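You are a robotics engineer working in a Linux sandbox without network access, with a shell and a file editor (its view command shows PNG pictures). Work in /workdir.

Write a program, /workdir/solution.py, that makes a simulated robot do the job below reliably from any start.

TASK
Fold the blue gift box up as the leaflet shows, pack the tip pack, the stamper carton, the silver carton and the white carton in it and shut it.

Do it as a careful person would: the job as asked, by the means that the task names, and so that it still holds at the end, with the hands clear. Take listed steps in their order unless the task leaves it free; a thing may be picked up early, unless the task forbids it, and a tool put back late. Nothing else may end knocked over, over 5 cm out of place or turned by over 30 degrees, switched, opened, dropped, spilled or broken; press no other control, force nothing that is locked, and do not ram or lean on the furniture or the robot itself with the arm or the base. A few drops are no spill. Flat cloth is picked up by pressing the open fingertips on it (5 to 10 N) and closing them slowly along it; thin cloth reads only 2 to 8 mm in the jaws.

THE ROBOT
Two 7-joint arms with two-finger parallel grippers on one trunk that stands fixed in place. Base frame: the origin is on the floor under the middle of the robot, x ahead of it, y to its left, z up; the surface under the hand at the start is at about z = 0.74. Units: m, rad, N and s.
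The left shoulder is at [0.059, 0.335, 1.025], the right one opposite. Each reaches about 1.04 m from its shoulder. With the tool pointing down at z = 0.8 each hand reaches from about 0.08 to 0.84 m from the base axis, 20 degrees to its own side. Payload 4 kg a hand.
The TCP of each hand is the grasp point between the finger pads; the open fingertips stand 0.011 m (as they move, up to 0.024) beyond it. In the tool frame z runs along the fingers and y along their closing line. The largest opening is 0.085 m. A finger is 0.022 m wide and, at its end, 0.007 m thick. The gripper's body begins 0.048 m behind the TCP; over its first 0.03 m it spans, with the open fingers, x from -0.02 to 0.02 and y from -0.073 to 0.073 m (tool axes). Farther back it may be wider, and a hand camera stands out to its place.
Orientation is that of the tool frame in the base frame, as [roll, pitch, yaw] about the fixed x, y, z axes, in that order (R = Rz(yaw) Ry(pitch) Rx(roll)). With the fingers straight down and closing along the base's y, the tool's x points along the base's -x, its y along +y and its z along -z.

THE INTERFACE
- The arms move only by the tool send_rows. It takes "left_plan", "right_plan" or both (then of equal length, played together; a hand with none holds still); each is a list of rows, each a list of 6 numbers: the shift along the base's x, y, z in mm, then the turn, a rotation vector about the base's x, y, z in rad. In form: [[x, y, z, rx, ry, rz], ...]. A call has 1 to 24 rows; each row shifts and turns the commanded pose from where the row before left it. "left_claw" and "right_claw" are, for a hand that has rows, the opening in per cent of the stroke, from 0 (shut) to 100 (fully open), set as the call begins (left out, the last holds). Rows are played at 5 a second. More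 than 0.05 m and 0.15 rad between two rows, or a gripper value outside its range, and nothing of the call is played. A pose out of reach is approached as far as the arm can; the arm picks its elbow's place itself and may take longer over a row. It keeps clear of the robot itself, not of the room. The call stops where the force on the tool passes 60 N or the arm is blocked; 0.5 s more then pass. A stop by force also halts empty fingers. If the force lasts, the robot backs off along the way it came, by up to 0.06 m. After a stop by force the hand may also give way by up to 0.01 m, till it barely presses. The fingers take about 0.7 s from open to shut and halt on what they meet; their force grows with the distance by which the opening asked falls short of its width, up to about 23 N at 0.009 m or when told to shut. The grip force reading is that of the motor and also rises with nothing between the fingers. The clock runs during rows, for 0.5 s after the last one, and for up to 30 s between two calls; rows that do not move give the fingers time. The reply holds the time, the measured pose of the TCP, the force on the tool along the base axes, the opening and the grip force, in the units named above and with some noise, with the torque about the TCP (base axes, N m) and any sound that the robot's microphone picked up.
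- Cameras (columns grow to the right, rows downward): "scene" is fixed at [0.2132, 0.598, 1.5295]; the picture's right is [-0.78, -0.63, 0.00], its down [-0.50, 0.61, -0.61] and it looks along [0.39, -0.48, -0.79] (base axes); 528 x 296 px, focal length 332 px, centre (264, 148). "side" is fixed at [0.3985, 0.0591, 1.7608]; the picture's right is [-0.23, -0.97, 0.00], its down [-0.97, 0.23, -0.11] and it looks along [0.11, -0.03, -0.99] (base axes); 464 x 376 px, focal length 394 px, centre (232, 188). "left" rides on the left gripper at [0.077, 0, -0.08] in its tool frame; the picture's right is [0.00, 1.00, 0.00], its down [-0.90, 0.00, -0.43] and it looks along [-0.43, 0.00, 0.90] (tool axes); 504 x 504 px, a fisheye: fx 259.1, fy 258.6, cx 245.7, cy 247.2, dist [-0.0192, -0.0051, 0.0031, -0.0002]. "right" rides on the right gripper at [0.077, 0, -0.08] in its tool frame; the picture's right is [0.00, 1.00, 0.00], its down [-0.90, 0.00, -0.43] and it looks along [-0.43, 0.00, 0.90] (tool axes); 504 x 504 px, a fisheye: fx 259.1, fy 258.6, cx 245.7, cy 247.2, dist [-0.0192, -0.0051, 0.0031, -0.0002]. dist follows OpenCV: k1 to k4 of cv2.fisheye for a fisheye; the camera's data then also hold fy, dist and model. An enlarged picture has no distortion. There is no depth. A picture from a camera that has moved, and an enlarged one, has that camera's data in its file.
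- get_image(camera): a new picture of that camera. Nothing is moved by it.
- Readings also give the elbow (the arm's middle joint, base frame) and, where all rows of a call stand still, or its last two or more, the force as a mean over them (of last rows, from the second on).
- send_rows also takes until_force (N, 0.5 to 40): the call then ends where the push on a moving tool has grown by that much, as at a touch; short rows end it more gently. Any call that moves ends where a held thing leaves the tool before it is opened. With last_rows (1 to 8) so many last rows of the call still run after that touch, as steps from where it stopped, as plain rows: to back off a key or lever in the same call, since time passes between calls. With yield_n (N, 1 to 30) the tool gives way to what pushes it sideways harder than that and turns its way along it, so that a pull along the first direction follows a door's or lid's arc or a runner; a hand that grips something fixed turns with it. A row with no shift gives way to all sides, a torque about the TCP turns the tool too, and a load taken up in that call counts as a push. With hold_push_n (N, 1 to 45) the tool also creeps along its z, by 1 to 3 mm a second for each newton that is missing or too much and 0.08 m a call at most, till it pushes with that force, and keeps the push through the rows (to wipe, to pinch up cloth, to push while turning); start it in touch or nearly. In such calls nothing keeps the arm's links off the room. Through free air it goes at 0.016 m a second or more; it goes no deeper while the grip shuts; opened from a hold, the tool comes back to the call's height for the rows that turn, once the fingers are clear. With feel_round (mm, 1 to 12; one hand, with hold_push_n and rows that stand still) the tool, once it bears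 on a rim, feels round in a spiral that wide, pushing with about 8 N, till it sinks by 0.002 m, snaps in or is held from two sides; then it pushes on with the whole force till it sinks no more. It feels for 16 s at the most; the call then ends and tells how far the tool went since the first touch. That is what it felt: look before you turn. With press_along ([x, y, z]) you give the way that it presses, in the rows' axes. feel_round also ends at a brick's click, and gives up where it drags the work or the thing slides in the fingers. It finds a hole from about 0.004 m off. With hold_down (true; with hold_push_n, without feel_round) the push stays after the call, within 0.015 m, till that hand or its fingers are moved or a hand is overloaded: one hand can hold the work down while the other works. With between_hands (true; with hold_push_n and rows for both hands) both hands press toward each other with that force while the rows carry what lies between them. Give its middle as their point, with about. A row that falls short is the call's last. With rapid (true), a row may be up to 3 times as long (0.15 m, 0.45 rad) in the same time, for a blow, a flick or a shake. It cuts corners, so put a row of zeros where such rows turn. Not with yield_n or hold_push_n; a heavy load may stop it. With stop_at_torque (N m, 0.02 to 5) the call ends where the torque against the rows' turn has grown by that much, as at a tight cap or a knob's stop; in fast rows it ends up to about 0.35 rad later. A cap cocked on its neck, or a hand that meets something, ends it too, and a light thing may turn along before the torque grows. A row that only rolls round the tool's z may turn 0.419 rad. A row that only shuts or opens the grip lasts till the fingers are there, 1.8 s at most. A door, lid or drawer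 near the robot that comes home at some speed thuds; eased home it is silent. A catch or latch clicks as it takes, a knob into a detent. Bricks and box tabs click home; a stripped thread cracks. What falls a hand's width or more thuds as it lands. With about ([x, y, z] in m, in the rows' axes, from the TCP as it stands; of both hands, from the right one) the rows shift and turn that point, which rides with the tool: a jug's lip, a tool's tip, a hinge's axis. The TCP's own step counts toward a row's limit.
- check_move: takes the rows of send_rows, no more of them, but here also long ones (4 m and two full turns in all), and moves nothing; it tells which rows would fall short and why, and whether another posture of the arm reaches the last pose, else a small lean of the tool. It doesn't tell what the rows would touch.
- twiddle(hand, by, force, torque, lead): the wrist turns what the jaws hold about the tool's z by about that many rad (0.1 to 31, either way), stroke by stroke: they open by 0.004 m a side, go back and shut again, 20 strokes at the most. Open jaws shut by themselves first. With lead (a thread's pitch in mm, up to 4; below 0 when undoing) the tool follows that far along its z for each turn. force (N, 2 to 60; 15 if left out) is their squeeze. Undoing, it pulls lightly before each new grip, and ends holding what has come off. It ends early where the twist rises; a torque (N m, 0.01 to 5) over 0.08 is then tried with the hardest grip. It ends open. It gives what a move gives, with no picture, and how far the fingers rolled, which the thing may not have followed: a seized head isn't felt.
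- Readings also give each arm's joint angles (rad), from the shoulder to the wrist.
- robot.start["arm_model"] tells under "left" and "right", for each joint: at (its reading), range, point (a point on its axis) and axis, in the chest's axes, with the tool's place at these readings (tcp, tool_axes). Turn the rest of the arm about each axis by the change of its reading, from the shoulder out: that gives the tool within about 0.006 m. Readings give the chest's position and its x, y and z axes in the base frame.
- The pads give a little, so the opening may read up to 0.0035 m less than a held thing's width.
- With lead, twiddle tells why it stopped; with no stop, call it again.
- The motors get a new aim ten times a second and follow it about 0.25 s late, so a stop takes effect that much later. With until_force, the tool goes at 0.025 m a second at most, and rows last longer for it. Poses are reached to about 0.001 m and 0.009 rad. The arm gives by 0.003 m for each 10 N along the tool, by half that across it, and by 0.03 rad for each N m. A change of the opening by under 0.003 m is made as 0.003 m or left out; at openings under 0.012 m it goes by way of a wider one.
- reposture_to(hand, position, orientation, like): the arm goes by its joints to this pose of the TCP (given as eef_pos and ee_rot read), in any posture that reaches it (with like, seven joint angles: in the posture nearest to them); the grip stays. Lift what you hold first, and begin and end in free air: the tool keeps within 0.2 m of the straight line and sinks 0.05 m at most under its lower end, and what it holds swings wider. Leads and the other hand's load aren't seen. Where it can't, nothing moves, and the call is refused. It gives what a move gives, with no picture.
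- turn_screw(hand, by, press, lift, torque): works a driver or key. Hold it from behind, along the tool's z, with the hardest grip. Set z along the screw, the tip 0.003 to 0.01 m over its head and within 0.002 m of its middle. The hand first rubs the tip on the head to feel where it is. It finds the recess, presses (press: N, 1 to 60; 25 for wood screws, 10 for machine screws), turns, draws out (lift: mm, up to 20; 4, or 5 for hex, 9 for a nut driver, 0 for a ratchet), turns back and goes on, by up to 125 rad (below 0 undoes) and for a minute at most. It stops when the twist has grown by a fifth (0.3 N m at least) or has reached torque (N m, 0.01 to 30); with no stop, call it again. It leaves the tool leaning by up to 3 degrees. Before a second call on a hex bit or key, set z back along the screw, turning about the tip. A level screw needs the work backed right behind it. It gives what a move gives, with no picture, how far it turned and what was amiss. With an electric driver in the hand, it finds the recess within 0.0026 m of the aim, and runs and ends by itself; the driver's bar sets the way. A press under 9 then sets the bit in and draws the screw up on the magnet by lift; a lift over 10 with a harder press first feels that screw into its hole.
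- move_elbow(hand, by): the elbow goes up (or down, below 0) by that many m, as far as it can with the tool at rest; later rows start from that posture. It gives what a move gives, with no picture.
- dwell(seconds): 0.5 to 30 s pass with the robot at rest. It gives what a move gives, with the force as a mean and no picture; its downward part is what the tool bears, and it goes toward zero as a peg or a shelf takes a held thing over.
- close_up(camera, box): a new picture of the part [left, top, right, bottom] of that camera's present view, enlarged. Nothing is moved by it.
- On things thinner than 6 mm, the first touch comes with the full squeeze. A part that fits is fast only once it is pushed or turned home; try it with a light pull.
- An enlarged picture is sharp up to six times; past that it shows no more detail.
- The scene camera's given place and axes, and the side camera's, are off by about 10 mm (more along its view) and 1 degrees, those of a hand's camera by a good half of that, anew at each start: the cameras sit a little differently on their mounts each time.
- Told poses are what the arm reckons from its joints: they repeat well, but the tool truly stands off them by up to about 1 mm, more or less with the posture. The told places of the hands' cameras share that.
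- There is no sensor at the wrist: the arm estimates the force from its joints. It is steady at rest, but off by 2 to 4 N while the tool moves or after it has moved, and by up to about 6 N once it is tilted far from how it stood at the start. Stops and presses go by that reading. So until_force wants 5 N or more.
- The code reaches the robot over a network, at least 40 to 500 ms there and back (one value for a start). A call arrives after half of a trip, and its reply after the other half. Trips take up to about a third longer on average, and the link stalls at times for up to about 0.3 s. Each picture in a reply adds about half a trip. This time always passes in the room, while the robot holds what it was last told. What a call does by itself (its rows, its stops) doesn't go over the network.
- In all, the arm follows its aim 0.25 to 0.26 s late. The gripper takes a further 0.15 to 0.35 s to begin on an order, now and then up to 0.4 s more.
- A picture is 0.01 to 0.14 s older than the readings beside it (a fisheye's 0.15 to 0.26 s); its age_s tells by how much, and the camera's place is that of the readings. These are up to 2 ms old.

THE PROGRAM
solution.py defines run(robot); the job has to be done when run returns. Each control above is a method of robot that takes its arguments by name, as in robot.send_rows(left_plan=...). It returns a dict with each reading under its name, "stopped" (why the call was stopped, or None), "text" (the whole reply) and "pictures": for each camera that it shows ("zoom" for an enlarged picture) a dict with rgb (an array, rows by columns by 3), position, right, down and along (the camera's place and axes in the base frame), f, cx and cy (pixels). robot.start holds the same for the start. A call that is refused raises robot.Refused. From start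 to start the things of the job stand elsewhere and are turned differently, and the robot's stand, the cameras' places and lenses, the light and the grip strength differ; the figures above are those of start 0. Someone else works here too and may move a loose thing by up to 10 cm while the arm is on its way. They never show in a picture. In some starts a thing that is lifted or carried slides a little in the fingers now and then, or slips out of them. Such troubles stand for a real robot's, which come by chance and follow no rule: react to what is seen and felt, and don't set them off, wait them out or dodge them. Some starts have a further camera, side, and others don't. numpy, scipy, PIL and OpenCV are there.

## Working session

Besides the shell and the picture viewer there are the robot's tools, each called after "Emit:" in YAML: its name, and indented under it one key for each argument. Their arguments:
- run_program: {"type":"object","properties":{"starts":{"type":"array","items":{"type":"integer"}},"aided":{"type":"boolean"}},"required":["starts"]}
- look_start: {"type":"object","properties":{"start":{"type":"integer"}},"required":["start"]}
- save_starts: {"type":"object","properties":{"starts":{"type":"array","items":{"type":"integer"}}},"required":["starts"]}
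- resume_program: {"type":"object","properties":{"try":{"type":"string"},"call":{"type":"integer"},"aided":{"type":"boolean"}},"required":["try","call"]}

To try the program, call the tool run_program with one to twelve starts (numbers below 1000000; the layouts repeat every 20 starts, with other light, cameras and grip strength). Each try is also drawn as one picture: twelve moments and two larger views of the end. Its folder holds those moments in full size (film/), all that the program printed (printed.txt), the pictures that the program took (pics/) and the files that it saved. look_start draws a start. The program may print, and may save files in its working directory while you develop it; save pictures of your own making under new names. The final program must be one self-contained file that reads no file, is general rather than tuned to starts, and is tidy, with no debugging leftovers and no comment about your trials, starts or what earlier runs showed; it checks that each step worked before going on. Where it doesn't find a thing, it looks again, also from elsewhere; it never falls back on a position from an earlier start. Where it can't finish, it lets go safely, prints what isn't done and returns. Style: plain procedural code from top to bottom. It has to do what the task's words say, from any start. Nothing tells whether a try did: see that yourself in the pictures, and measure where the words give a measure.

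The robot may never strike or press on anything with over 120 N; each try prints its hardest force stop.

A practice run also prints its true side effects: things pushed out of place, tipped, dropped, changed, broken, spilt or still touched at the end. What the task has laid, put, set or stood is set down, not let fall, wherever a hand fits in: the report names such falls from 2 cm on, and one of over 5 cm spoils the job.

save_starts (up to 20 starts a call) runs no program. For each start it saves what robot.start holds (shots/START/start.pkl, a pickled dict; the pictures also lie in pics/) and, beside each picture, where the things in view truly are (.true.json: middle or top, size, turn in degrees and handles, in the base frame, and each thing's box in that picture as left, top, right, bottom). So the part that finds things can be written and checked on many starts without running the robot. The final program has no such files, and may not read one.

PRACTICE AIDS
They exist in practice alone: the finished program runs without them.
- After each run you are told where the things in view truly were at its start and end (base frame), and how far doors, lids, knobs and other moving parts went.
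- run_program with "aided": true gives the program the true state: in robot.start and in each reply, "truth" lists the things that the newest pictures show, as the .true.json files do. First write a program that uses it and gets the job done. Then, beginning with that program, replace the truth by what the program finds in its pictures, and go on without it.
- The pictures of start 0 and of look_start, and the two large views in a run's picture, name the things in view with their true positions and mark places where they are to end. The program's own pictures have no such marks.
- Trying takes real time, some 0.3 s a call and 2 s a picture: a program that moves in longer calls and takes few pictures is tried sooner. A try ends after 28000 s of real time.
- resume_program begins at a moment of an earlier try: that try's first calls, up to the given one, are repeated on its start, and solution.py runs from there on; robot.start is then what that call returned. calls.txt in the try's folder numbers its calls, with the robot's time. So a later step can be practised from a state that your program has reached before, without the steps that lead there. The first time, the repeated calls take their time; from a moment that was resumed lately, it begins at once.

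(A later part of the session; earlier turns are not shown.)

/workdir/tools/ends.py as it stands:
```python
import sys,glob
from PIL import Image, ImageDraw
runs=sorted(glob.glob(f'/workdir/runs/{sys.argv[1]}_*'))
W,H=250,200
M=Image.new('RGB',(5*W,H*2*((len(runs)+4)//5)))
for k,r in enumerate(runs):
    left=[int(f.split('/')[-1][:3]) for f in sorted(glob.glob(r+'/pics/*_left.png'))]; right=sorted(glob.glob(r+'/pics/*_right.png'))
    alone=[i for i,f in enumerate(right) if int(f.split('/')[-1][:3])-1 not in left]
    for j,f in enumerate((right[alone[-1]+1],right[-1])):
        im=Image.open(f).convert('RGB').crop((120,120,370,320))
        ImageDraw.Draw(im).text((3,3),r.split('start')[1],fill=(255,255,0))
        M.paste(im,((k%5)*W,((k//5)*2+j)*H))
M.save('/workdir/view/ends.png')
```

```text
truly, parts that move: blue gift box front wall turns from 90 (shut) to 0 (open) degrees: -0 at the start, -0.2 to 90.7 on the way, 89.4 at the end; blue gift box left side turns from 90 (shut) to 0 (open) degrees: -0 at the start, -0 to 141.9 on the way, 89.6 at the end; blue gift box wall top turns from 90 (shut) to 0 (open) degrees: -0 at the start, -2 to 94.9 on the way, 92.5 at the end; blue gift box back wall turns from 90 (shut) to 0 (open) degrees: -0 at the start, -0.9 to 90.5 on the way, 87.3 at the end; blue gift box right side turns from 90 (shut) to 0 (open) degrees: -0 at the start, -0 to 138.9 on the way, 89.6 at the end; blue gift box left front ear turns from 90 (shut) to 0 (open) degrees: -0 at the start, -15.8 to 144.1 on the way, 89.6 at the end; blue gift box inner wall turns from 90 (shut) to 0 (open) degrees: -0 at the start, -0 to 124.1 on the way, 86.7 at the end; blue gift box right front ear turns from 90 (shut) to 0 (open) degrees: -0 at the start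, -9 to 142.1 on the way, 89.6 at the end
With the silver carton: it has slipped from the fingers
The box is folded, packed and shut.

start 1033: the program ran to its end; ended at 847 s after 445 calls; force stops 0; side effects: none; picture: runs/078_start1033/film.png
truly, at the start (base frame, m): blue gift box middle [0.541, 0.17, 0.741], turned -101.0 degrees; tip pack middle [0.774, -0.218, 0.756], turned 53.0 degrees; blue gift box inside top [0.543, 0.17, 0.743], turned -101.0 degrees; stamper carton middle [0.713, -0.178, 0.76], turned 56.0 degrees; silver carton middle [0.657, -0.14, 0.759], turned 54.0 degrees; white carton middle [0.604, -0.104, 0.759], turned 55.0 degrees; blue gift box right front ear middle [0.43, 0.084, 0.741], turned to -0.0 degrees (shut 90.0, open 0.0); blue gift box front wall middle [0.452, 0.187, 0.741], turned to -0.0 degrees (shut 90.0, open 0.0); blue gift box wall top middle [0.425, 0.192, 0.741], turned to -0.0 degrees (shut 90.0, open 0.0); blue gift box inner wall middle [0.398, 0.197, 0.741], turned to 0.0 degrees (shut 90.0, open 0.0); blue gift box right side middle [0.521, 0.066, 0.741], turned to -0.0 degrees (shut 90.0, open 0.0); cream parts board middle [0.687, -0.16, 0.744], turned 56.0 degrees; blue gift box left front ear middle [0.47, 0.291, 0.741], turned to -0.0 degrees (shut 90.0, open 0.0); blue gift box left side middle [0.561, 0.274, 0.741], turned to -0.0 degrees (shut 90.0, open 0.0); blue gift box right back ear middle [0.61, 0.049, 0.741], turned to 0.0 degrees (shut 90.0, open 0.0); blue gift box back wall middle [0.63, 0.153, 0.741], turned to -0.0 degrees (shut 90.0, open 0.0)
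truly, at the end (base frame, m): blue gift box middle [0.5, 0.17, 0.741], turned -9.0 degrees; tip pack middle [0.482, 0.178, 0.751], turned 81.0 degrees; blue gift box inside top [0.501, 0.171, 0.743], turned -9.0 degrees; stamper carton middle [0.523, 0.169, 0.755], turned 81.0 degrees; silver carton middle [0.446, 0.179, 0.754], turned 81.0 degrees; white carton middle [0.556, 0.162, 0.754], turned 80.0 degrees; blue gift box wall top middle [0.49, 0.107, 0.789], turned to 92.4 degrees (shut 90.0, open 0.0); blue gift box lid middle [0.502, 0.177, 0.791], turned to 91.0 degrees (shut 90.0, open 0.0); blue gift box lid flap middle [0.492, 0.115, 0.774], turned to 88.3 degrees (shut 90.0, open 0.0); blue gift box front wall middle [0.49, 0.104, 0.766], turned to 89.4 degrees (shut 90.0, open 0.0); blue gift box inner wall middle [0.491, 0.111, 0.766], turned to 86.8 degrees (shut 90.0, open 0.0); blue gift box left front ear middle [0.439, 0.115, 0.766], turned to 89.6 degrees (shut 90.0, open 0.0); blue gift box right front ear middle [0.542, 0.099, 0.766], turned to 89.6 degrees (shut 90.0, open 0.0); blue gift box left lid wing middle [0.425, 0.186, 0.774], turned to 90.0 degrees (shut 90.0, open 0.0); blue gift box right lid wing middle [0.578, 0.161, 0.774], turned to 88.1 degrees (shut 90.0, open 0.0); blue gift box left side middle [0.42, 0.183, 0.766], turned to 89.5 degrees (shut 90.0, open 0.0)
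truly, parts that move: blue gift box right front ear turns from 90 (shut) to 0 (open) degrees: -0 at the start, -21.3 to 144.1 on the way, 89.6 at the end; blue gift box front wall turns from 90 (shut) to 0 (open) degrees: -0 at the start, -0.2 to 90.6 on the way, 89.4 at the end; blue gift box wall top turns from 90 (shut) to 0 (open) degrees: -0 at the start, -2 to 94.7 on the way, 92.4 at the end; blue gift box inner wall turns from 90 (shut) to 0 (open) degrees: 0 at the start, 0 to 126.6 on the way, 86.8 at the end; blue gift box right side turns from 90 (shut) to 0 (open) degrees: -0 at the start, -0 to 144.1 on the way, 89.5 at the end; blue gift box left front ear turns from 90 (shut) to 0 (open) degrees: -0 at the start, -27.9 to 143.8 on the way, 89.6 at the end; blue gift box left side turns from 90 (shut) to 0 (open) degrees: -0 at the start, -0 to 146.9 on the way, 89.5 at the end; blue gift box right back ear turns from 90 (shut) to 0 (open) degrees: 0 at the start, -21.3 to 143.9 on the way, 89.4 at the end
The box is folded, packed and shut.

start 1034: the program ran to its end; ended at 1117 s after 651 calls; force stops 0; side effects: none; picture: runs/078_start1034/film.png
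truly, at the start (base frame, m): blue gift box middle [0.389, 0.149, 0.741], turned -55.0 degrees; tip pack middle [0.437, -0.114, 0.756], turned -118.0 degrees; blue gift box inside top [0.391, 0.15, 0.743], turned -55.0 degrees; stamper carton middle [0.504, -0.145, 0.76], turned -115.0 degrees; silver carton middle [0.565, -0.173, 0.759], turned -117.0 degrees; white carton middle [0.623, -0.2, 0.759], turned -116.0 degrees; cream parts board middle [0.533, -0.158, 0.744], turned -115.0 degrees; blue gift box back wall middle [0.464, 0.201, 0.741], turned to -0.0 degrees (shut 90.0, open 0.0); blue gift box right side middle [0.45, 0.062, 0.741], turned to -0.0 degrees (shut 90.0, open 0.0); blue gift box right back ear middle [0.524, 0.114, 0.741], turned to 0.0 degrees (shut 90.0, open 0.0); blue gift box front wall middle [0.315, 0.097, 0.741], turned to -0.0 degrees (shut 90.0, open 0.0); blue gift box right front ear middle [0.374, 0.01, 0.741], turned to -0.0 degrees (shut 90.0, open 0.0); blue gift box left side middle [0.329, 0.236, 0.741], turned to -0.0 degrees (shut 90.0, open 0.0); blue gift box lid middle [0.534, 0.25, 0.741], turned to -0.0 degrees (shut 90.0, open 0.0); blue gift box left back ear middle [0.403, 0.287, 0.741], turned to 0.0 degrees (shut 90.0, open 0.0); blue gift box right lid wing middle [0.591, 0.174, 0.741], turned to 0.0 degrees (shut 90.0, open 0.0)
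truly, at the end (base frame, m): blue gift box middle [0.501, 0.17, 0.741], turned -9.0 degrees; tip pack middle [0.481, 0.177, 0.751], turned -100.0 degrees; stamper carton middle [0.524, 0.167, 0.755], turned -100.0 degrees; silver carton middle [0.445, 0.178, 0.754], turned -99.0 degrees; white carton middle [0.556, 0.161, 0.754], turned -99.0 degrees; blue gift box wall top middle [0.491, 0.107, 0.789], turned to 92.5 degrees (shut 90.0, open 0.0); blue gift box lid middle [0.502, 0.177, 0.79], turned to 92.2 degrees (shut 90.0, open 0.0); blue gift box lid flap middle [0.492, 0.115, 0.771], turned to 87.3 degrees (shut 90.0, open 0.0); blue gift box front wall middle [0.49, 0.104, 0.766], turned to 89.4 degrees (shut 90.0, open 0.0); blue gift box inner wall middle [0.491, 0.111, 0.766], turned to 86.6 degrees (shut 90.0, open 0.0); blue gift box left front ear middle [0.439, 0.115, 0.766], turned to 89.6 degrees (shut 90.0, open 0.0); blue gift box right front ear middle [0.543, 0.099, 0.766], turned to 89.6 degrees (shut 90.0, open 0.0); blue gift box left lid wing middle [0.425, 0.186, 0.772], turned to 89.9 degrees (shut 90.0, open 0.0); blue gift box right lid wing middle [0.578, 0.162, 0.772], turned to 87.7 degrees (shut 90.0, open 0.0); blue gift box left side middle [0.42, 0.183, 0.766], turned to 89.5 degrees (shut 90.0, open 0.0); blue gift box right side middle [0.581, 0.157, 0.766], turned to 89.5 degrees (shut 90.0, open 0.0)
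truly, parts that move: blue gift box back wall turns from 90 (shut) to 0 (open) degrees: -0 at the start, -0.9 to 90.5 on the way, 87.3 at the end; blue gift box right side turns from 90 (shut) to 0 (open) degrees: -0 at the start, -0 to 145.2 on the way, 89.5 at the end; blue gift box right back ear turns from 90 (shut) to 0 (open) degrees: 0 at the start, -24.3 to 145.3 on the way, 89.4 at the end; blue gift box front wall turns from 90 (shut) to 0 (open) degrees: -0 at the start, -0.2 to 90.6 on the way, 89.4 at the end; blue gift box right front ear turns from 90 (shut) to 0 (open) degrees: -0 at the start, -24.3 to 142.7 on the way, 89.6 at the end; blue gift box left side turns from 90 (shut) to 0 (open) degrees: -0 at the start, -0 to 146.9 on the way, 89.5 at the end; blue gift box lid turns from 90 (shut) to 0 (open) degrees: -0 at the start, -1 to 92.2 on the way, 92.2 at the end; blue gift box left back ear turns from 90 (shut) to 0 (open) degrees: 0 at the start, -27.9 to 146.2 on the way, 89.4 at the end
With the tip pack: it has slipped from the fingers
With the silver carton: it has slipped from the fingers
With the white carton: it wasn't caught
The box is folded, packed and shut.

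start 1035: the program ran to its end; ended at 796 s after 435 calls; force stops 0; side effects: none; picture: runs/078_start1035/film.png
truly, at the start (base frame, m): blue gift box middle [0.486, 0.174, 0.741], turned 8.0 degrees; tip pack middle [0.363, -0.163, 0.756], turned -85.0 degrees; blue gift box inside top [0.485, 0.176, 0.743], turned 8.0 degrees; stamper carton middle [0.435, -0.153, 0.76], turned -82.0 degrees; silver carton middle [0.503, -0.143, 0.759], turned -84.0 degrees; white carton middle [0.566, -0.134, 0.759], turned -83.0 degrees; cream parts board middle [0.467, -0.148, 0.744], turned -82.0 degrees; blue gift box back wall middle [0.474, 0.264, 0.741], turned to -0.0 degrees (shut 90.0, open 0.0); blue gift box right side middle [0.59, 0.188, 0.741], turned to -0.0 degrees (shut 90.0, open 0.0); blue gift box right back ear middle [0.578, 0.277, 0.741], turned to 0.0 degrees (shut 90.0, open 0.0); blue gift box front wall middle [0.497, 0.084, 0.741], turned to -0.0 degrees (shut 90.0, open 0.0); blue gift box left side middle [0.381, 0.16, 0.741], turned to -0.0 degrees (shut 90.0, open 0.0); blue gift box right front ear middle [0.602, 0.096, 0.741], turned to -0.0 degrees (shut 90.0, open 0.0); blue gift box wall top middle [0.501, 0.057, 0.741], turned to -0.0 degrees (shut 90.0, open 0.0); blue gift box left back ear middle [0.369, 0.25, 0.741], turned to 0.0 degrees (shut 90.0, open 0.0); blue gift box lid middle [0.463, 0.349, 0.741], turned to -0.0 degrees (shut 90.0, open 0.0)
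truly, at the end (base frame, m): blue gift box middle [0.501, 0.169, 0.741], turned -9.0 degrees; tip pack middle [0.482, 0.177, 0.751], turned -99.0 degrees; blue gift box inside top [0.502, 0.171, 0.743], turned -9.0 degrees; stamper carton middle [0.524, 0.169, 0.755], turned -99.0 degrees; silver carton middle [0.445, 0.178, 0.754], turned -99.0 degrees; white carton middle [0.556, 0.16, 0.754], turned -99.0 degrees; blue gift box wall top middle [0.491, 0.107, 0.789], turned to 92.4 degrees (shut 90.0, open 0.0); blue gift box lid middle [0.503, 0.176, 0.791], turned to 91.4 degrees (shut 90.0, open 0.0); blue gift box lid flap middle [0.493, 0.115, 0.773], turned to 88.0 degrees (shut 90.0, open 0.0); blue gift box front wall middle [0.491, 0.103, 0.766], turned to 89.4 degrees (shut 90.0, open 0.0); blue gift box inner wall middle [0.492, 0.11, 0.766], turned to 86.7 degrees (shut 90.0, open 0.0); blue gift box left front ear middle [0.44, 0.115, 0.766], turned to 89.6 degrees (shut 90.0, open 0.0); blue gift box right front ear middle [0.543, 0.098, 0.766], turned to 89.6 degrees (shut 90.0, open 0.0); blue gift box left lid wing middle [0.426, 0.185, 0.773], turned to 89.6 degrees (shut 90.0, open 0.0); blue gift box right lid wing middle [0.579, 0.161, 0.773], turned to 87.7 degrees (shut 90.0, open 0.0); blue gift box left side middle [0.421, 0.182, 0.766], turned to 89.5 degrees (shut 90.0, open 0.0)
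truly, parts that move: blue gift box back wall turns from 90 (shut) to 0 (open) degrees: -0 at the start, -0.8 to 90.5 on the way, 87.2 at the end; blue gift box right side turns from 90 (shut) to 0 (open) degrees: -0 at the start, -0 to 142.2 on the way, 89.5 at the end; blue gift box right back ear turns from 90 (shut) to 0 (open) degrees: 0 at the start, -16.6 to 144.2 on the way, 89.4 at the end; blue gift box front wall turns from 90 (shut) to 0 (open) degrees: -0 at the start, -0.2 to 90.6 on the way, 89.4 at the end; blue gift box left side turns from 90 (shut) to 0 (open) degrees: -0 at the start, -0 to 143.7 on the way, 89.5 at the end; blue gift box right front ear turns from 90 (shut) to 0 (open) degrees: -0 at the start, -16.6 to 143.7 on the way, 89.6 at the end; blue gift box wall top turns from 90 (shut) to 0 (open) degrees: -0 at the start, -2 to 94.8 on the way, 92.4 at the end; blue gift box left back ear turns from 90 (shut) to 0 (open) degrees: 0 at the start, -20.1 to 145.8 on the way, 89.4 at the end
The box is folded, packed and shut.

start 1036: the program ran to its end; ended at 901 s after 437 calls; force stops 0; side effects: none; picture: runs/078_start1036/film.png
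truly, at the start (base frame, m): blue gift box middle [0.39, 0.163, 0.741], turned -117.0 degrees; tip pack middle [0.407, -0.086, 0.756], turned -112.0 degrees; blue gift box inside top [0.391, 0.163, 0.743], turned -117.0 degrees; stamper carton middle [0.477, -0.109, 0.76], turned -109.0 degrees; silver carton middle [0.541, -0.131, 0.759], turned -111.0 degrees; white carton middle [0.602, -0.151, 0.759], turned -110.0 degrees; blue gift box left back ear middle [0.518, 0.217, 0.741], turned to 0.0 degrees (shut 90.0, open 0.0); blue gift box back wall middle [0.471, 0.123, 0.741], turned to -0.0 degrees (shut 90.0, open 0.0); blue gift box left lid wing middle [0.593, 0.168, 0.741], turned to 0.0 degrees (shut 90.0, open 0.0); blue gift box lid middle [0.548, 0.085, 0.741], turned to -0.0 degrees (shut 90.0, open 0.0); blue gift box left side middle [0.437, 0.258, 0.741], turned to -0.0 degrees (shut 90.0, open 0.0); blue gift box lid flap middle [0.62, 0.049, 0.741], turned to -0.0 degrees (shut 90.0, open 0.0); blue gift box right back ear middle [0.424, 0.029, 0.741], turned to 0.0 degrees (shut 90.0, open 0.0); cream parts board middle [0.507, -0.119, 0.744], turned -109.0 degrees; blue gift box right lid wing middle [0.508, -0.002, 0.741], turned to 0.0 degrees (shut 90.0, open 0.0); blue gift box right side middle [0.343, 0.069, 0.741], turned to -0.0 degrees (shut 90.0, open 0.0)
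truly, at the end (base frame, m): blue gift box middle [0.497, 0.184, 0.741], turned -9.0 degrees; tip pack middle [0.479, 0.193, 0.751], turned -99.0 degrees; blue gift box inside top [0.497, 0.185, 0.743], turned -9.0 degrees; stamper carton middle [0.52, 0.183, 0.755], turned -99.0 degrees; silver carton middle [0.442, 0.193, 0.754], turned -99.0 degrees; white carton middle [0.553, 0.176, 0.754], turned -99.0 degrees; blue gift box wall top middle [0.487, 0.121, 0.789], turned to 92.6 degrees (shut 90.0, open 0.0); blue gift box lid middle [0.498, 0.191, 0.791], turned to 91.5 degrees (shut 90.0, open 0.0); blue gift box lid flap middle [0.488, 0.129, 0.772], turned to 87.9 degrees (shut 90.0, open 0.0); blue gift box front wall middle [0.487, 0.117, 0.766], turned to 89.4 degrees (shut 90.0, open 0.0); blue gift box inner wall middle [0.488, 0.125, 0.766], turned to 86.6 degrees (shut 90.0, open 0.0); blue gift box left front ear middle [0.435, 0.129, 0.766], turned to 89.6 degrees (shut 90.0, open 0.0); blue gift box right front ear middle [0.539, 0.113, 0.766], turned to 89.6 degrees (shut 90.0, open 0.0); blue gift box left lid wing middle [0.422, 0.199, 0.773], turned to 91.3 degrees (shut 90.0, open 0.0); blue gift box right lid wing middle [0.574, 0.176, 0.773], turned to 89.8 degrees (shut 90.0, open 0.0); blue gift box left side middle [0.416, 0.196, 0.766], turned to 89.6 degrees (shut 90.0, open 0.0)
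truly, parts that move: blue gift box left back ear turns from 90 (shut) to 0 (open) degrees: 0 at the start, -26.2 to 145.1 on the way, 89.4 at the end; blue gift box back wall turns from 90 (shut) to 0 (open) degrees: -0 at the start, -0.9 to 90.5 on the way, 87.3 at the end; blue gift box left lid wing turns from 90 (shut) to 0 (open) degrees: 0 at the start, 0 to 157.4 on the way, 91.3 at the end; blue gift box lid turns from 90 (shut) to 0 (open) degrees: -0 at the start, -1.4 to 91.5 on the way, 91.5 at the end; blue gift box left side turns from 90 (shut) to 0 (open) degrees: -0 at the start, -0 to 145.8 on the way, 89.6 at the end; blue gift box lid flap turns from 90 (shut) to 0 (open) degrees: -0 at the start, -0 to 106.1 on the way, 87.9 at the end; blue gift box right back ear turns from 90 (shut) to 0 (open) degrees: 0 at the start, -17 to 144.6 on the way, 89.4 at the end; blue gift box right lid wing turns from 90 (shut) to 0 (open) degrees: 0 at the start, 0 to 154.9 on the way, 89.8 at the end
The box is folded, packed and shut.

start 1037: the program ran to its end; ended at 834 s after 448 calls; force stops 0; side effects: none; picture: runs/078_start1037/film.png
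truly, at the start (base frame, m): blue gift box middle [0.548, 0.192, 0.741], turned -64.0 degrees; tip pack middle [0.437, -0.15, 0.756], turned -76.0 degrees; blue gift box inside top [0.549, 0.193, 0.743], turned -64.0 degrees; stamper carton middle [0.507, -0.129, 0.76], turned -73.0 degrees; silver carton middle [0.572, -0.108, 0.759], turned -75.0 degrees; white carton middle [0.633, -0.09, 0.759], turned -74.0 degrees; cream parts board middle [0.537, -0.119, 0.744], turned -73.0 degrees; blue gift box wall top middle [0.441, 0.141, 0.741], turned to -0.0 degrees (shut 90.0, open 0.0); blue gift box inner wall middle [0.417, 0.129, 0.741], turned to 0.0 degrees (shut 90.0, open 0.0); blue gift box front wall middle [0.466, 0.153, 0.741], turned to -0.0 degrees (shut 90.0, open 0.0); blue gift box right front ear middle [0.51, 0.057, 0.741], turned to -0.0 degrees (shut 90.0, open 0.0); blue gift box left front ear middle [0.419, 0.247, 0.741], turned to -0.0 degrees (shut 90.0, open 0.0); blue gift box right side middle [0.594, 0.097, 0.741], turned to -0.0 degrees (shut 90.0, open 0.0); blue gift box left side middle [0.502, 0.288, 0.741], turned to -0.0 degrees (shut 90.0, open 0.0); blue gift box back wall middle [0.629, 0.232, 0.741], turned to -0.0 degrees (shut 90.0, open 0.0); blue gift box right back ear middle [0.675, 0.137, 0.741], turned to 0.0 degrees (shut 90.0, open 0.0)
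truly, at the end (base frame, m): blue gift box middle [0.508, 0.165, 0.741], turned -9.0 degrees; tip pack middle [0.489, 0.174, 0.751], turned -99.0 degrees; blue gift box inside top [0.508, 0.167, 0.743], turned -9.0 degrees; stamper carton middle [0.53, 0.165, 0.755], turned -99.0 degrees; silver carton middle [0.451, 0.176, 0.754], turned -99.0 degrees; white carton middle [0.562, 0.157, 0.754], turned -99.0 degrees; blue gift box wall top middle [0.497, 0.102, 0.789], turned to 92.3 degrees (shut 90.0, open 0.0); blue gift box lid middle [0.509, 0.172, 0.79], turned to 92.0 degrees (shut 90.0, open 0.0); blue gift box lid flap middle [0.499, 0.111, 0.771], turned to 87.5 degrees (shut 90.0, open 0.0); blue gift box front wall middle [0.497, 0.099, 0.766], turned to 89.4 degrees (shut 90.0, open 0.0); blue gift box inner wall middle [0.498, 0.106, 0.766], turned to 86.8 degrees (shut 90.0, open 0.0); blue gift box left front ear middle [0.446, 0.111, 0.766], turned to 89.6 degrees (shut 90.0, open 0.0); blue gift box right front ear middle [0.549, 0.094, 0.766], turned to 89.6 degrees (shut 90.0, open 0.0); blue gift box left lid wing middle [0.432, 0.181, 0.772], turned to 88.4 degrees (shut 90.0, open 0.0); blue gift box right lid wing middle [0.585, 0.157, 0.772], turned to 88.0 degrees (shut 90.0, open 0.0); blue gift box left side middle [0.427, 0.178, 0.766], turned to 89.5 degrees (shut 90.0, open 0.0)
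truly, parts that move: blue gift box wall top turns from 90 (shut) to 0 (open) degrees: -0 at the start, -1.4 to 94.9 on the way, 92.3 at the end; blue gift box inner wall turns from 90 (shut) to 0 (open) degrees: 0 at the start, 0 to 125.6 on the way, 86.8 at the end; blue gift box front wall turns from 90 (shut) to 0 (open) degrees: -0 at the start, -0.2 to 90.6 on the way, 89.4 at the end; blue gift box right front ear turns from 90 (shut) to 0 (open) degrees: -0 at the start, -15.4 to 145.1 on the way, 89.6 at the end; blue gift box left front ear turns from 90 (shut) to 0 (open) degrees: -0 at the start, -15.6 to 143.7 on the way, 89.6 at the end; blue gift box right side turns from 90 (shut) to 0 (open) degrees: -0 at the start, -0 to 141.8 on the way, 89.5 at the end; blue gift box left side turns from 90 (shut) to 0 (open) degrees: -0 at the start, -0 to 141.9 on the way, 89.5 at the end; blue gift box back wall turns from 90 (shut) to 0 (open) degrees: -0 at the start, -0.9 to 90.5 on the way, 87.3 at the end
The box is folded, packed and shut.

start 1038: the program ran to its end; ended at 800 s after 436 calls; force stops 0; side effects: none; picture: runs/078_start1038/film.png
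truly, at the start (base frame, m): blue gift box middle [0.402, 0.173, 0.741], turned -109.0 degrees; tip pack middle [0.42, -0.171, 0.756], turned -98.0 degrees; blue gift box inside top [0.403, 0.173, 0.743], turned -109.0 degrees; stamper carton middle [0.493, -0.178, 0.76], turned -95.0 degrees; silver carton middle [0.561, -0.184, 0.759], turned -97.0 degrees; white carton middle [0.625, -0.189, 0.759], turned -96.0 degrees; blue gift box back wall middle [0.488, 0.144, 0.741], turned to -0.0 degrees (shut 90.0, open 0.0); blue gift box lid middle [0.568, 0.116, 0.741], turned to -0.0 degrees (shut 90.0, open 0.0); blue gift box left lid wing middle [0.602, 0.204, 0.741], turned to 0.0 degrees (shut 90.0, open 0.0); blue gift box left back ear middle [0.522, 0.243, 0.741], turned to 0.0 degrees (shut 90.0, open 0.0); blue gift box right lid wing middle [0.54, 0.025, 0.741], turned to 0.0 degrees (shut 90.0, open 0.0); blue gift box right back ear middle [0.453, 0.044, 0.741], turned to 0.0 degrees (shut 90.0, open 0.0); blue gift box lid flap middle [0.645, 0.089, 0.741], turned to -0.0 degrees (shut 90.0, open 0.0); blue gift box left side middle [0.436, 0.273, 0.741], turned to -0.0 degrees (shut 90.0, open 0.0); blue gift box right side middle [0.367, 0.074, 0.741], turned to -0.0 degrees (shut 90.0, open 0.0); cream parts board middle [0.525, -0.18, 0.744], turned -95.0 degrees
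truly, at the end (base frame, m): blue gift box middle [0.5, 0.163, 0.741], turned -10.0 degrees; tip pack middle [0.482, 0.171, 0.751], turned -100.0 degrees; blue gift box inside top [0.5, 0.164, 0.743], turned -10.0 degrees; stamper carton middle [0.522, 0.162, 0.755], turned -100.0 degrees; silver carton middle [0.445, 0.173, 0.754], turned -100.0 degrees; white carton middle [0.555, 0.154, 0.754], turned -100.0 degrees; blue gift box wall top middle [0.489, 0.1, 0.789], turned to 91.2 degrees (shut 90.0, open 0.0); blue gift box lid middle [0.501, 0.17, 0.789], turned to 93.3 degrees (shut 90.0, open 0.0); blue gift box lid flap middle [0.49, 0.108, 0.768], turned to 86.3 degrees (shut 90.0, open 0.0); blue gift box front wall middle [0.488, 0.097, 0.766], turned to 89.4 degrees (shut 90.0, open 0.0); blue gift box inner wall middle [0.489, 0.104, 0.766], turned to 88.0 degrees (shut 90.0, open 0.0); blue gift box right front ear middle [0.54, 0.091, 0.766], turned to 89.6 degrees (shut 90.0, open 0.0); blue gift box left front ear middle [0.437, 0.109, 0.766], turned to 89.6 degrees (shut 90.0, open 0.0); blue gift box right lid wing middle [0.577, 0.154, 0.771], turned to 89.1 degrees (shut 90.0, open 0.0); blue gift box left lid wing middle [0.425, 0.18, 0.771], turned to 90.1 degrees (shut 90.0, open 0.0); blue gift box right side middle [0.58, 0.148, 0.766], turned to 89.4 degrees (shut 90.0, open 0.0)
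truly, parts that move: blue gift box back wall turns from 90 (shut) to 0 (open) degrees: -0 at the start, -0.9 to 90.5 on the way, 87.4 at the end; blue gift box lid turns from 90 (shut) to 0 (open) degrees: -0 at the start, -1 to 93.3 on the way, 93.3 at the end; blue gift box left lid wing turns from 90 (shut) to 0 (open) degrees: 0 at the start, 0 to 156.2 on the way, 90.1 at the end; blue gift box left back ear turns from 90 (shut) to 0 (open) degrees: 0 at the start, -18.8 to 143.4 on the way, 89.4 at the end; blue gift box right lid wing turns from 90 (shut) to 0 (open) degrees: 0 at the start, 0 to 154.7 on the way, 89.1 at the end; blue gift box right back ear turns from 90 (shut) to 0 (open) degrees: 0 at the start, -15.7 to 144.3 on the way, 89.4 at the end; blue gift box lid flap turns from 90 (shut) to 0 (open) degrees: -0 at the start, -0 to 109.7 on the way, 86.3 at the end; blue gift box left side turns from 90 (shut) to 0 (open) degrees: -0 at the start, -0 to 143.3 on the way, 89.3 at the end
The box is folded, packed and shut.

start 1039: the program ran to its end; ended at 905 s after 436 calls; force stops 0; side effects: none; picture: runs/078_start1039/film.png
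truly, at the start (base frame, m): blue gift box middle [0.472, 0.079, 0.741], turned -64.0 degrees; tip pack middle [0.577, -0.367, 0.756], turned 4.0 degrees; blue gift box inside top [0.474, 0.08, 0.743], turned -64.0 degrees; stamper carton middle [0.567, -0.295, 0.76], turned 8.0 degrees; silver carton middle [0.558, -0.227, 0.759], turned 5.0 degrees; white carton middle [0.55, -0.164, 0.759], turned 7.0 degrees; blue gift box left side middle [0.425, 0.173, 0.741], turned to -0.0 degrees (shut 90.0, open 0.0); blue gift box front wall middle [0.391, 0.038, 0.741], turned to -0.0 degrees (shut 90.0, open 0.0); blue gift box left front ear middle [0.343, 0.132, 0.741], turned to -0.0 degrees (shut 90.0, open 0.0); blue gift box back wall middle [0.554, 0.119, 0.741], turned to -0.0 degrees (shut 90.0, open 0.0); blue gift box left back ear middle [0.506, 0.213, 0.741], turned to 0.0 degrees (shut 90.0, open 0.0); blue gift box wall top middle [0.366, 0.026, 0.741], turned to -0.0 degrees (shut 90.0, open 0.0); blue gift box inner wall middle [0.342, 0.014, 0.741], turned to 0.0 degrees (shut 90.0, open 0.0); blue gift box right side middle [0.519, -0.016, 0.741], turned to -0.0 degrees (shut 90.0, open 0.0); cream parts board middle [0.563, -0.263, 0.744], turned 8.0 degrees; blue gift box right front ear middle [0.436, -0.057, 0.741], turned to -0.0 degrees (shut 90.0, open 0.0)
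truly, at the end (base frame, m): blue gift box middle [0.503, 0.167, 0.741], turned -9.0 degrees; tip pack middle [0.486, 0.176, 0.751], turned 81.0 degrees; blue gift box inside top [0.503, 0.169, 0.743], turned -9.0 degrees; stamper carton middle [0.526, 0.166, 0.755], turned 81.0 degrees; silver carton middle [0.45, 0.177, 0.754], turned 81.0 degrees; white carton middle [0.559, 0.158, 0.754], turned 81.0 degrees; blue gift box wall top middle [0.493, 0.104, 0.789], turned to 92.3 degrees (shut 90.0, open 0.0); blue gift box lid middle [0.504, 0.174, 0.791], turned to 91.4 degrees (shut 90.0, open 0.0); blue gift box lid flap middle [0.494, 0.113, 0.773], turned to 87.9 degrees (shut 90.0, open 0.0); blue gift box front wall middle [0.492, 0.101, 0.766], turned to 89.4 degrees (shut 90.0, open 0.0); blue gift box inner wall middle [0.493, 0.108, 0.766], turned to 86.9 degrees (shut 90.0, open 0.0); blue gift box left front ear middle [0.441, 0.113, 0.766], turned to 89.6 degrees (shut 90.0, open 0.0); blue gift box right front ear middle [0.544, 0.096, 0.766], turned to 89.6 degrees (shut 90.0, open 0.0); blue gift box left lid wing middle [0.427, 0.183, 0.773], turned to 89.8 degrees (shut 90.0, open 0.0); blue gift box right lid wing middle [0.579, 0.159, 0.773], turned to 90.1 degrees (shut 90.0, open 0.0); blue gift box left side middle [0.422, 0.18, 0.766], turned to 89.5 degrees (shut 90.0, open 0.0)
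truly, parts that move: blue gift box left side turns from 90 (shut) to 0 (open) degrees: -0 at the start, -0 to 143.2 on the way, 89.5 at the end; blue gift box front wall turns from 90 (shut) to 0 (open) degrees: -0 at the start, -0.2 to 90.6 on the way, 89.4 at the end; blue gift box left front ear turns from 90 (shut) to 0 (open) degrees: -0 at the start, -19.4 to 143.3 on the way, 89.6 at the end; blue gift box back wall turns from 90 (shut) to 0 (open) degrees: -0 at the start, -0.7 to 90.5 on the way, 87.3 at the end; blue gift box left back ear turns from 90 (shut) to 0 (open) degrees: 0 at the start, -19.4 to 145.6 on the way, 89.4 at the end; blue gift box wall top turns from 90 (shut) to 0 (open) degrees: -0 at the start, -2 to 94.7 on the way, 92.3 at the end; blue gift box inner wall turns from 90 (shut) to 0 (open) degrees: 0 at the start, 0 to 125.3 on the way, 86.9 at the end; blue gift box right side turns from 90 (shut) to 0 (open) degrees: -0 at the start, -0 to 142.7 on the way, 89.6 at the end
The box is folded, packed and shut.
```

```bash
cd /workdir; cmp solution.py old/final_077.py && cmp solution.py runs/078_start1039/solution.py && echo same; wc -l solution.py; grep -nE "dbg|truth|open\(|pickle|json|log\(|\bst\(|stage\(|\bseen\(|trial|practice|start [0-9]" solution.py; grep -n "#" solution.py | cut -c1-170; python3 -m pyflakes solution.py 2>&1 | head; awk 'length>140' solution.py | wc -l; python3 tools/ends.py 078; for s in 1030 1033 1037 1032 1034; do echo $s $(awk '$4=="get_image"{if(p!=$1-1)printf "%s ",$1; p=$1}' runs/078_start$s/calls.txt); done; for r in runs/077_* runs/078_*; do grep -v "^The box is folded" $r/printed.txt | sed "s|^|$r: |"; done
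```

```text
same
1326 solution.py
499:    marks = cv2.morphologyEx(np.log(picture["light"] + 0.1), cv2.MORPH_BLACKHAT, np.ones((7, 7))) / 0.1
515:        colours = np.log(plain + np.float32(20)) @ np.float32([[0.4, -3, -2], [0.4, 0, 4], [0.4, 3, -2]])
19:WRIST, REACH = 310.0, 738.0  # from the TCP to the wrist, and from the shoulder to the wrist at most
23:WORK = np.array([485.0, 170.0, TABLE, -10.0])  # where both hands reach all of the blank
27:now = {}  # the robot, its last reply, each hand's commanded pose and what is known of the box and the items
30:# Moving the hands
230:# Seeing the box
486:# Seeing an item that lies flat
553:# Seeing an item in any attitude, and finding a grip on it
696:# Folding
859:    toward = float(np.clip(-75 - now["box"][3], -90, 45))  # leaning farther home would line the hand up with the forearm
988:# Packing
1204:# Shutting
1254:# The job
python3.13: No module named pyflakes
0
1030 4 7 11 14 22 42 50 60 67 75 87 95 103 110 118 126 134 175 183 194 201 209 221 228 236 247 258 267 274 282 293 300 306 309 311 313 319 327 329 331 333 339 347 349 351 353 359 367 369 371 373 379 387 389 391 393 395 397 399 401 403 405 408 415 435 438 445 465 468 475 495
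1033 4 7 11 14 22 43 51 61 68 76 88 96 104 111 119 127 135 176 184 195 202 210 222 229 237 248 259 268 275 283 294 301 307 310 312 314 320 328 330 332 334 340 348 350 355 358 360 362 368 376 378 380 382 388 396 398 400 402 404 406 408 410 412 414 417 424 444
1037 4 7 11 14 22 42 50 60 67 75 87 95 103 110 118 126 134 175 183 194 201 209 221 228 236 247 258 267 274 282 293 300 306 309 311 313 319 327 329 331 333 338 341 343 345 351 359 361 363 365 371 379 381 383 385 391 399 401 403 405 407 409 411 413 415 417 420 427 447
1032 4 7 11 14 22 43 51 61 68 76 88 96 104 111 119 127 135 177 185 196 203 211 223 230 238 249 260 269 276 284 295 302 308 311 314 316 322 330 332 334 336 342 350 352 354 356 368 372 374 376 378 380 382 384 386 392 400 404 406 408 410 412 414 416 418 421 423 429 437 439 441 443 445 447 449 453 455 457 459 461 463 465 467 469 471 474 481 501
1034 4 7 11 14 22 42 50 60 67 75 87 95 103 110 118 126 134 175 183 194 200 208 220 227 235 246 257 266 273 281 292 299 305 308 310 312 324 328 330 332 334 336 338 340 342 348 356 360 362 364 366 368 370 372 374 376 378 384 392 394 396 398 410 414 416 418 420 422 424 426 428 434 442 446 448 450 452 454 456 458 460 462 464 474 478 480 482 484 486 488 490 492 498 506 510 512 514 516 518 520 522 524 527 531 533 535 537 539 541 543 545 547 549 551 555 557 559 561 563 565 567 569 572 576 578 580 582 584 586 588 590 593 600 620 623 630 650
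runs/077_start1029: With the stamper carton: it wasn't caught
runs/078_start1032: With the silver carton: it has slipped from the fingers
runs/078_start1034: With the tip pack: it has slipped from the fingers
runs/078_start1034: With the silver carton: it has slipped from the fingers
runs/078_start1034: With the white carton: it wasn't caught
```

View /workdir/view/ends.png

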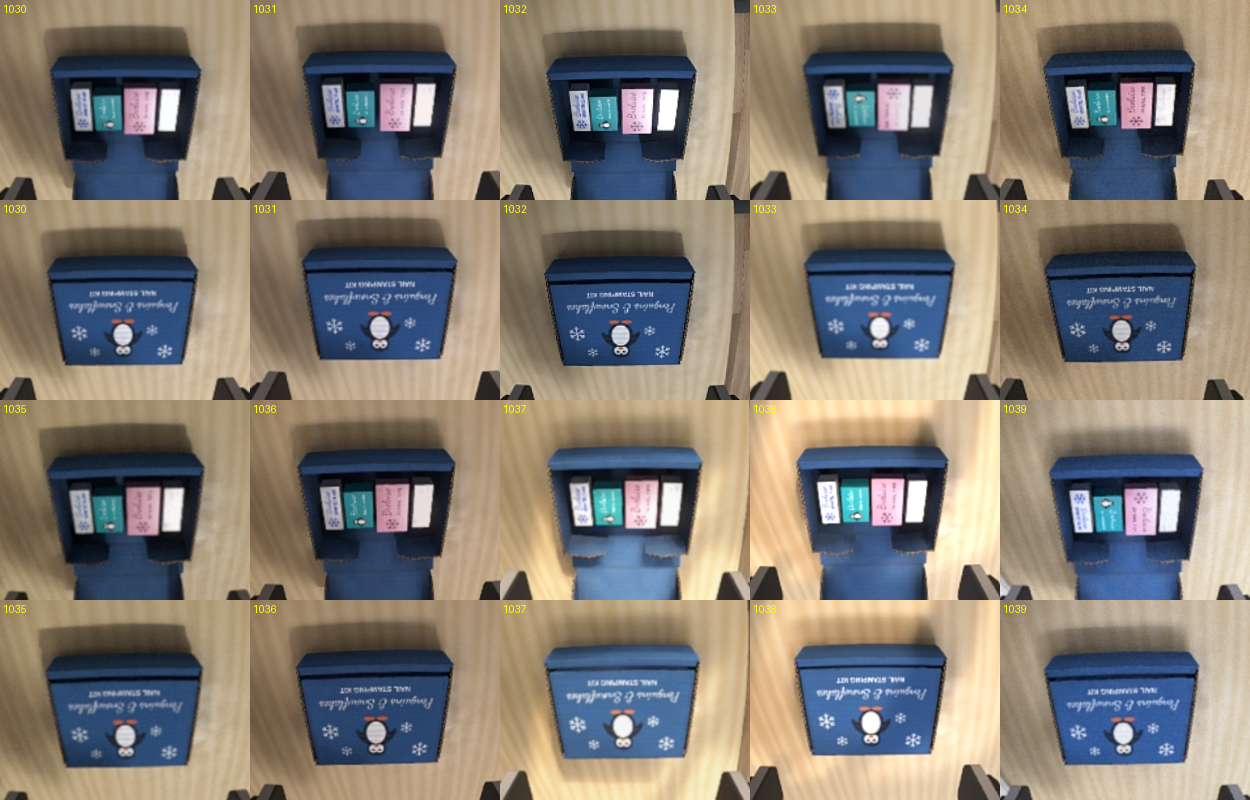

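```bash
cd /workdir && cmp solution.py old/final_077.py && echo "identical to tested build" && wc -l solution.py && python3 -c "import ast;ast.parse(open('solution.py').read());print('parses')" && grep -nE "open\(|pickle|truth|imwrite|np\.load|imread" solution.py | head
```

```text
identical to tested build
1326 solution.py
parses
```

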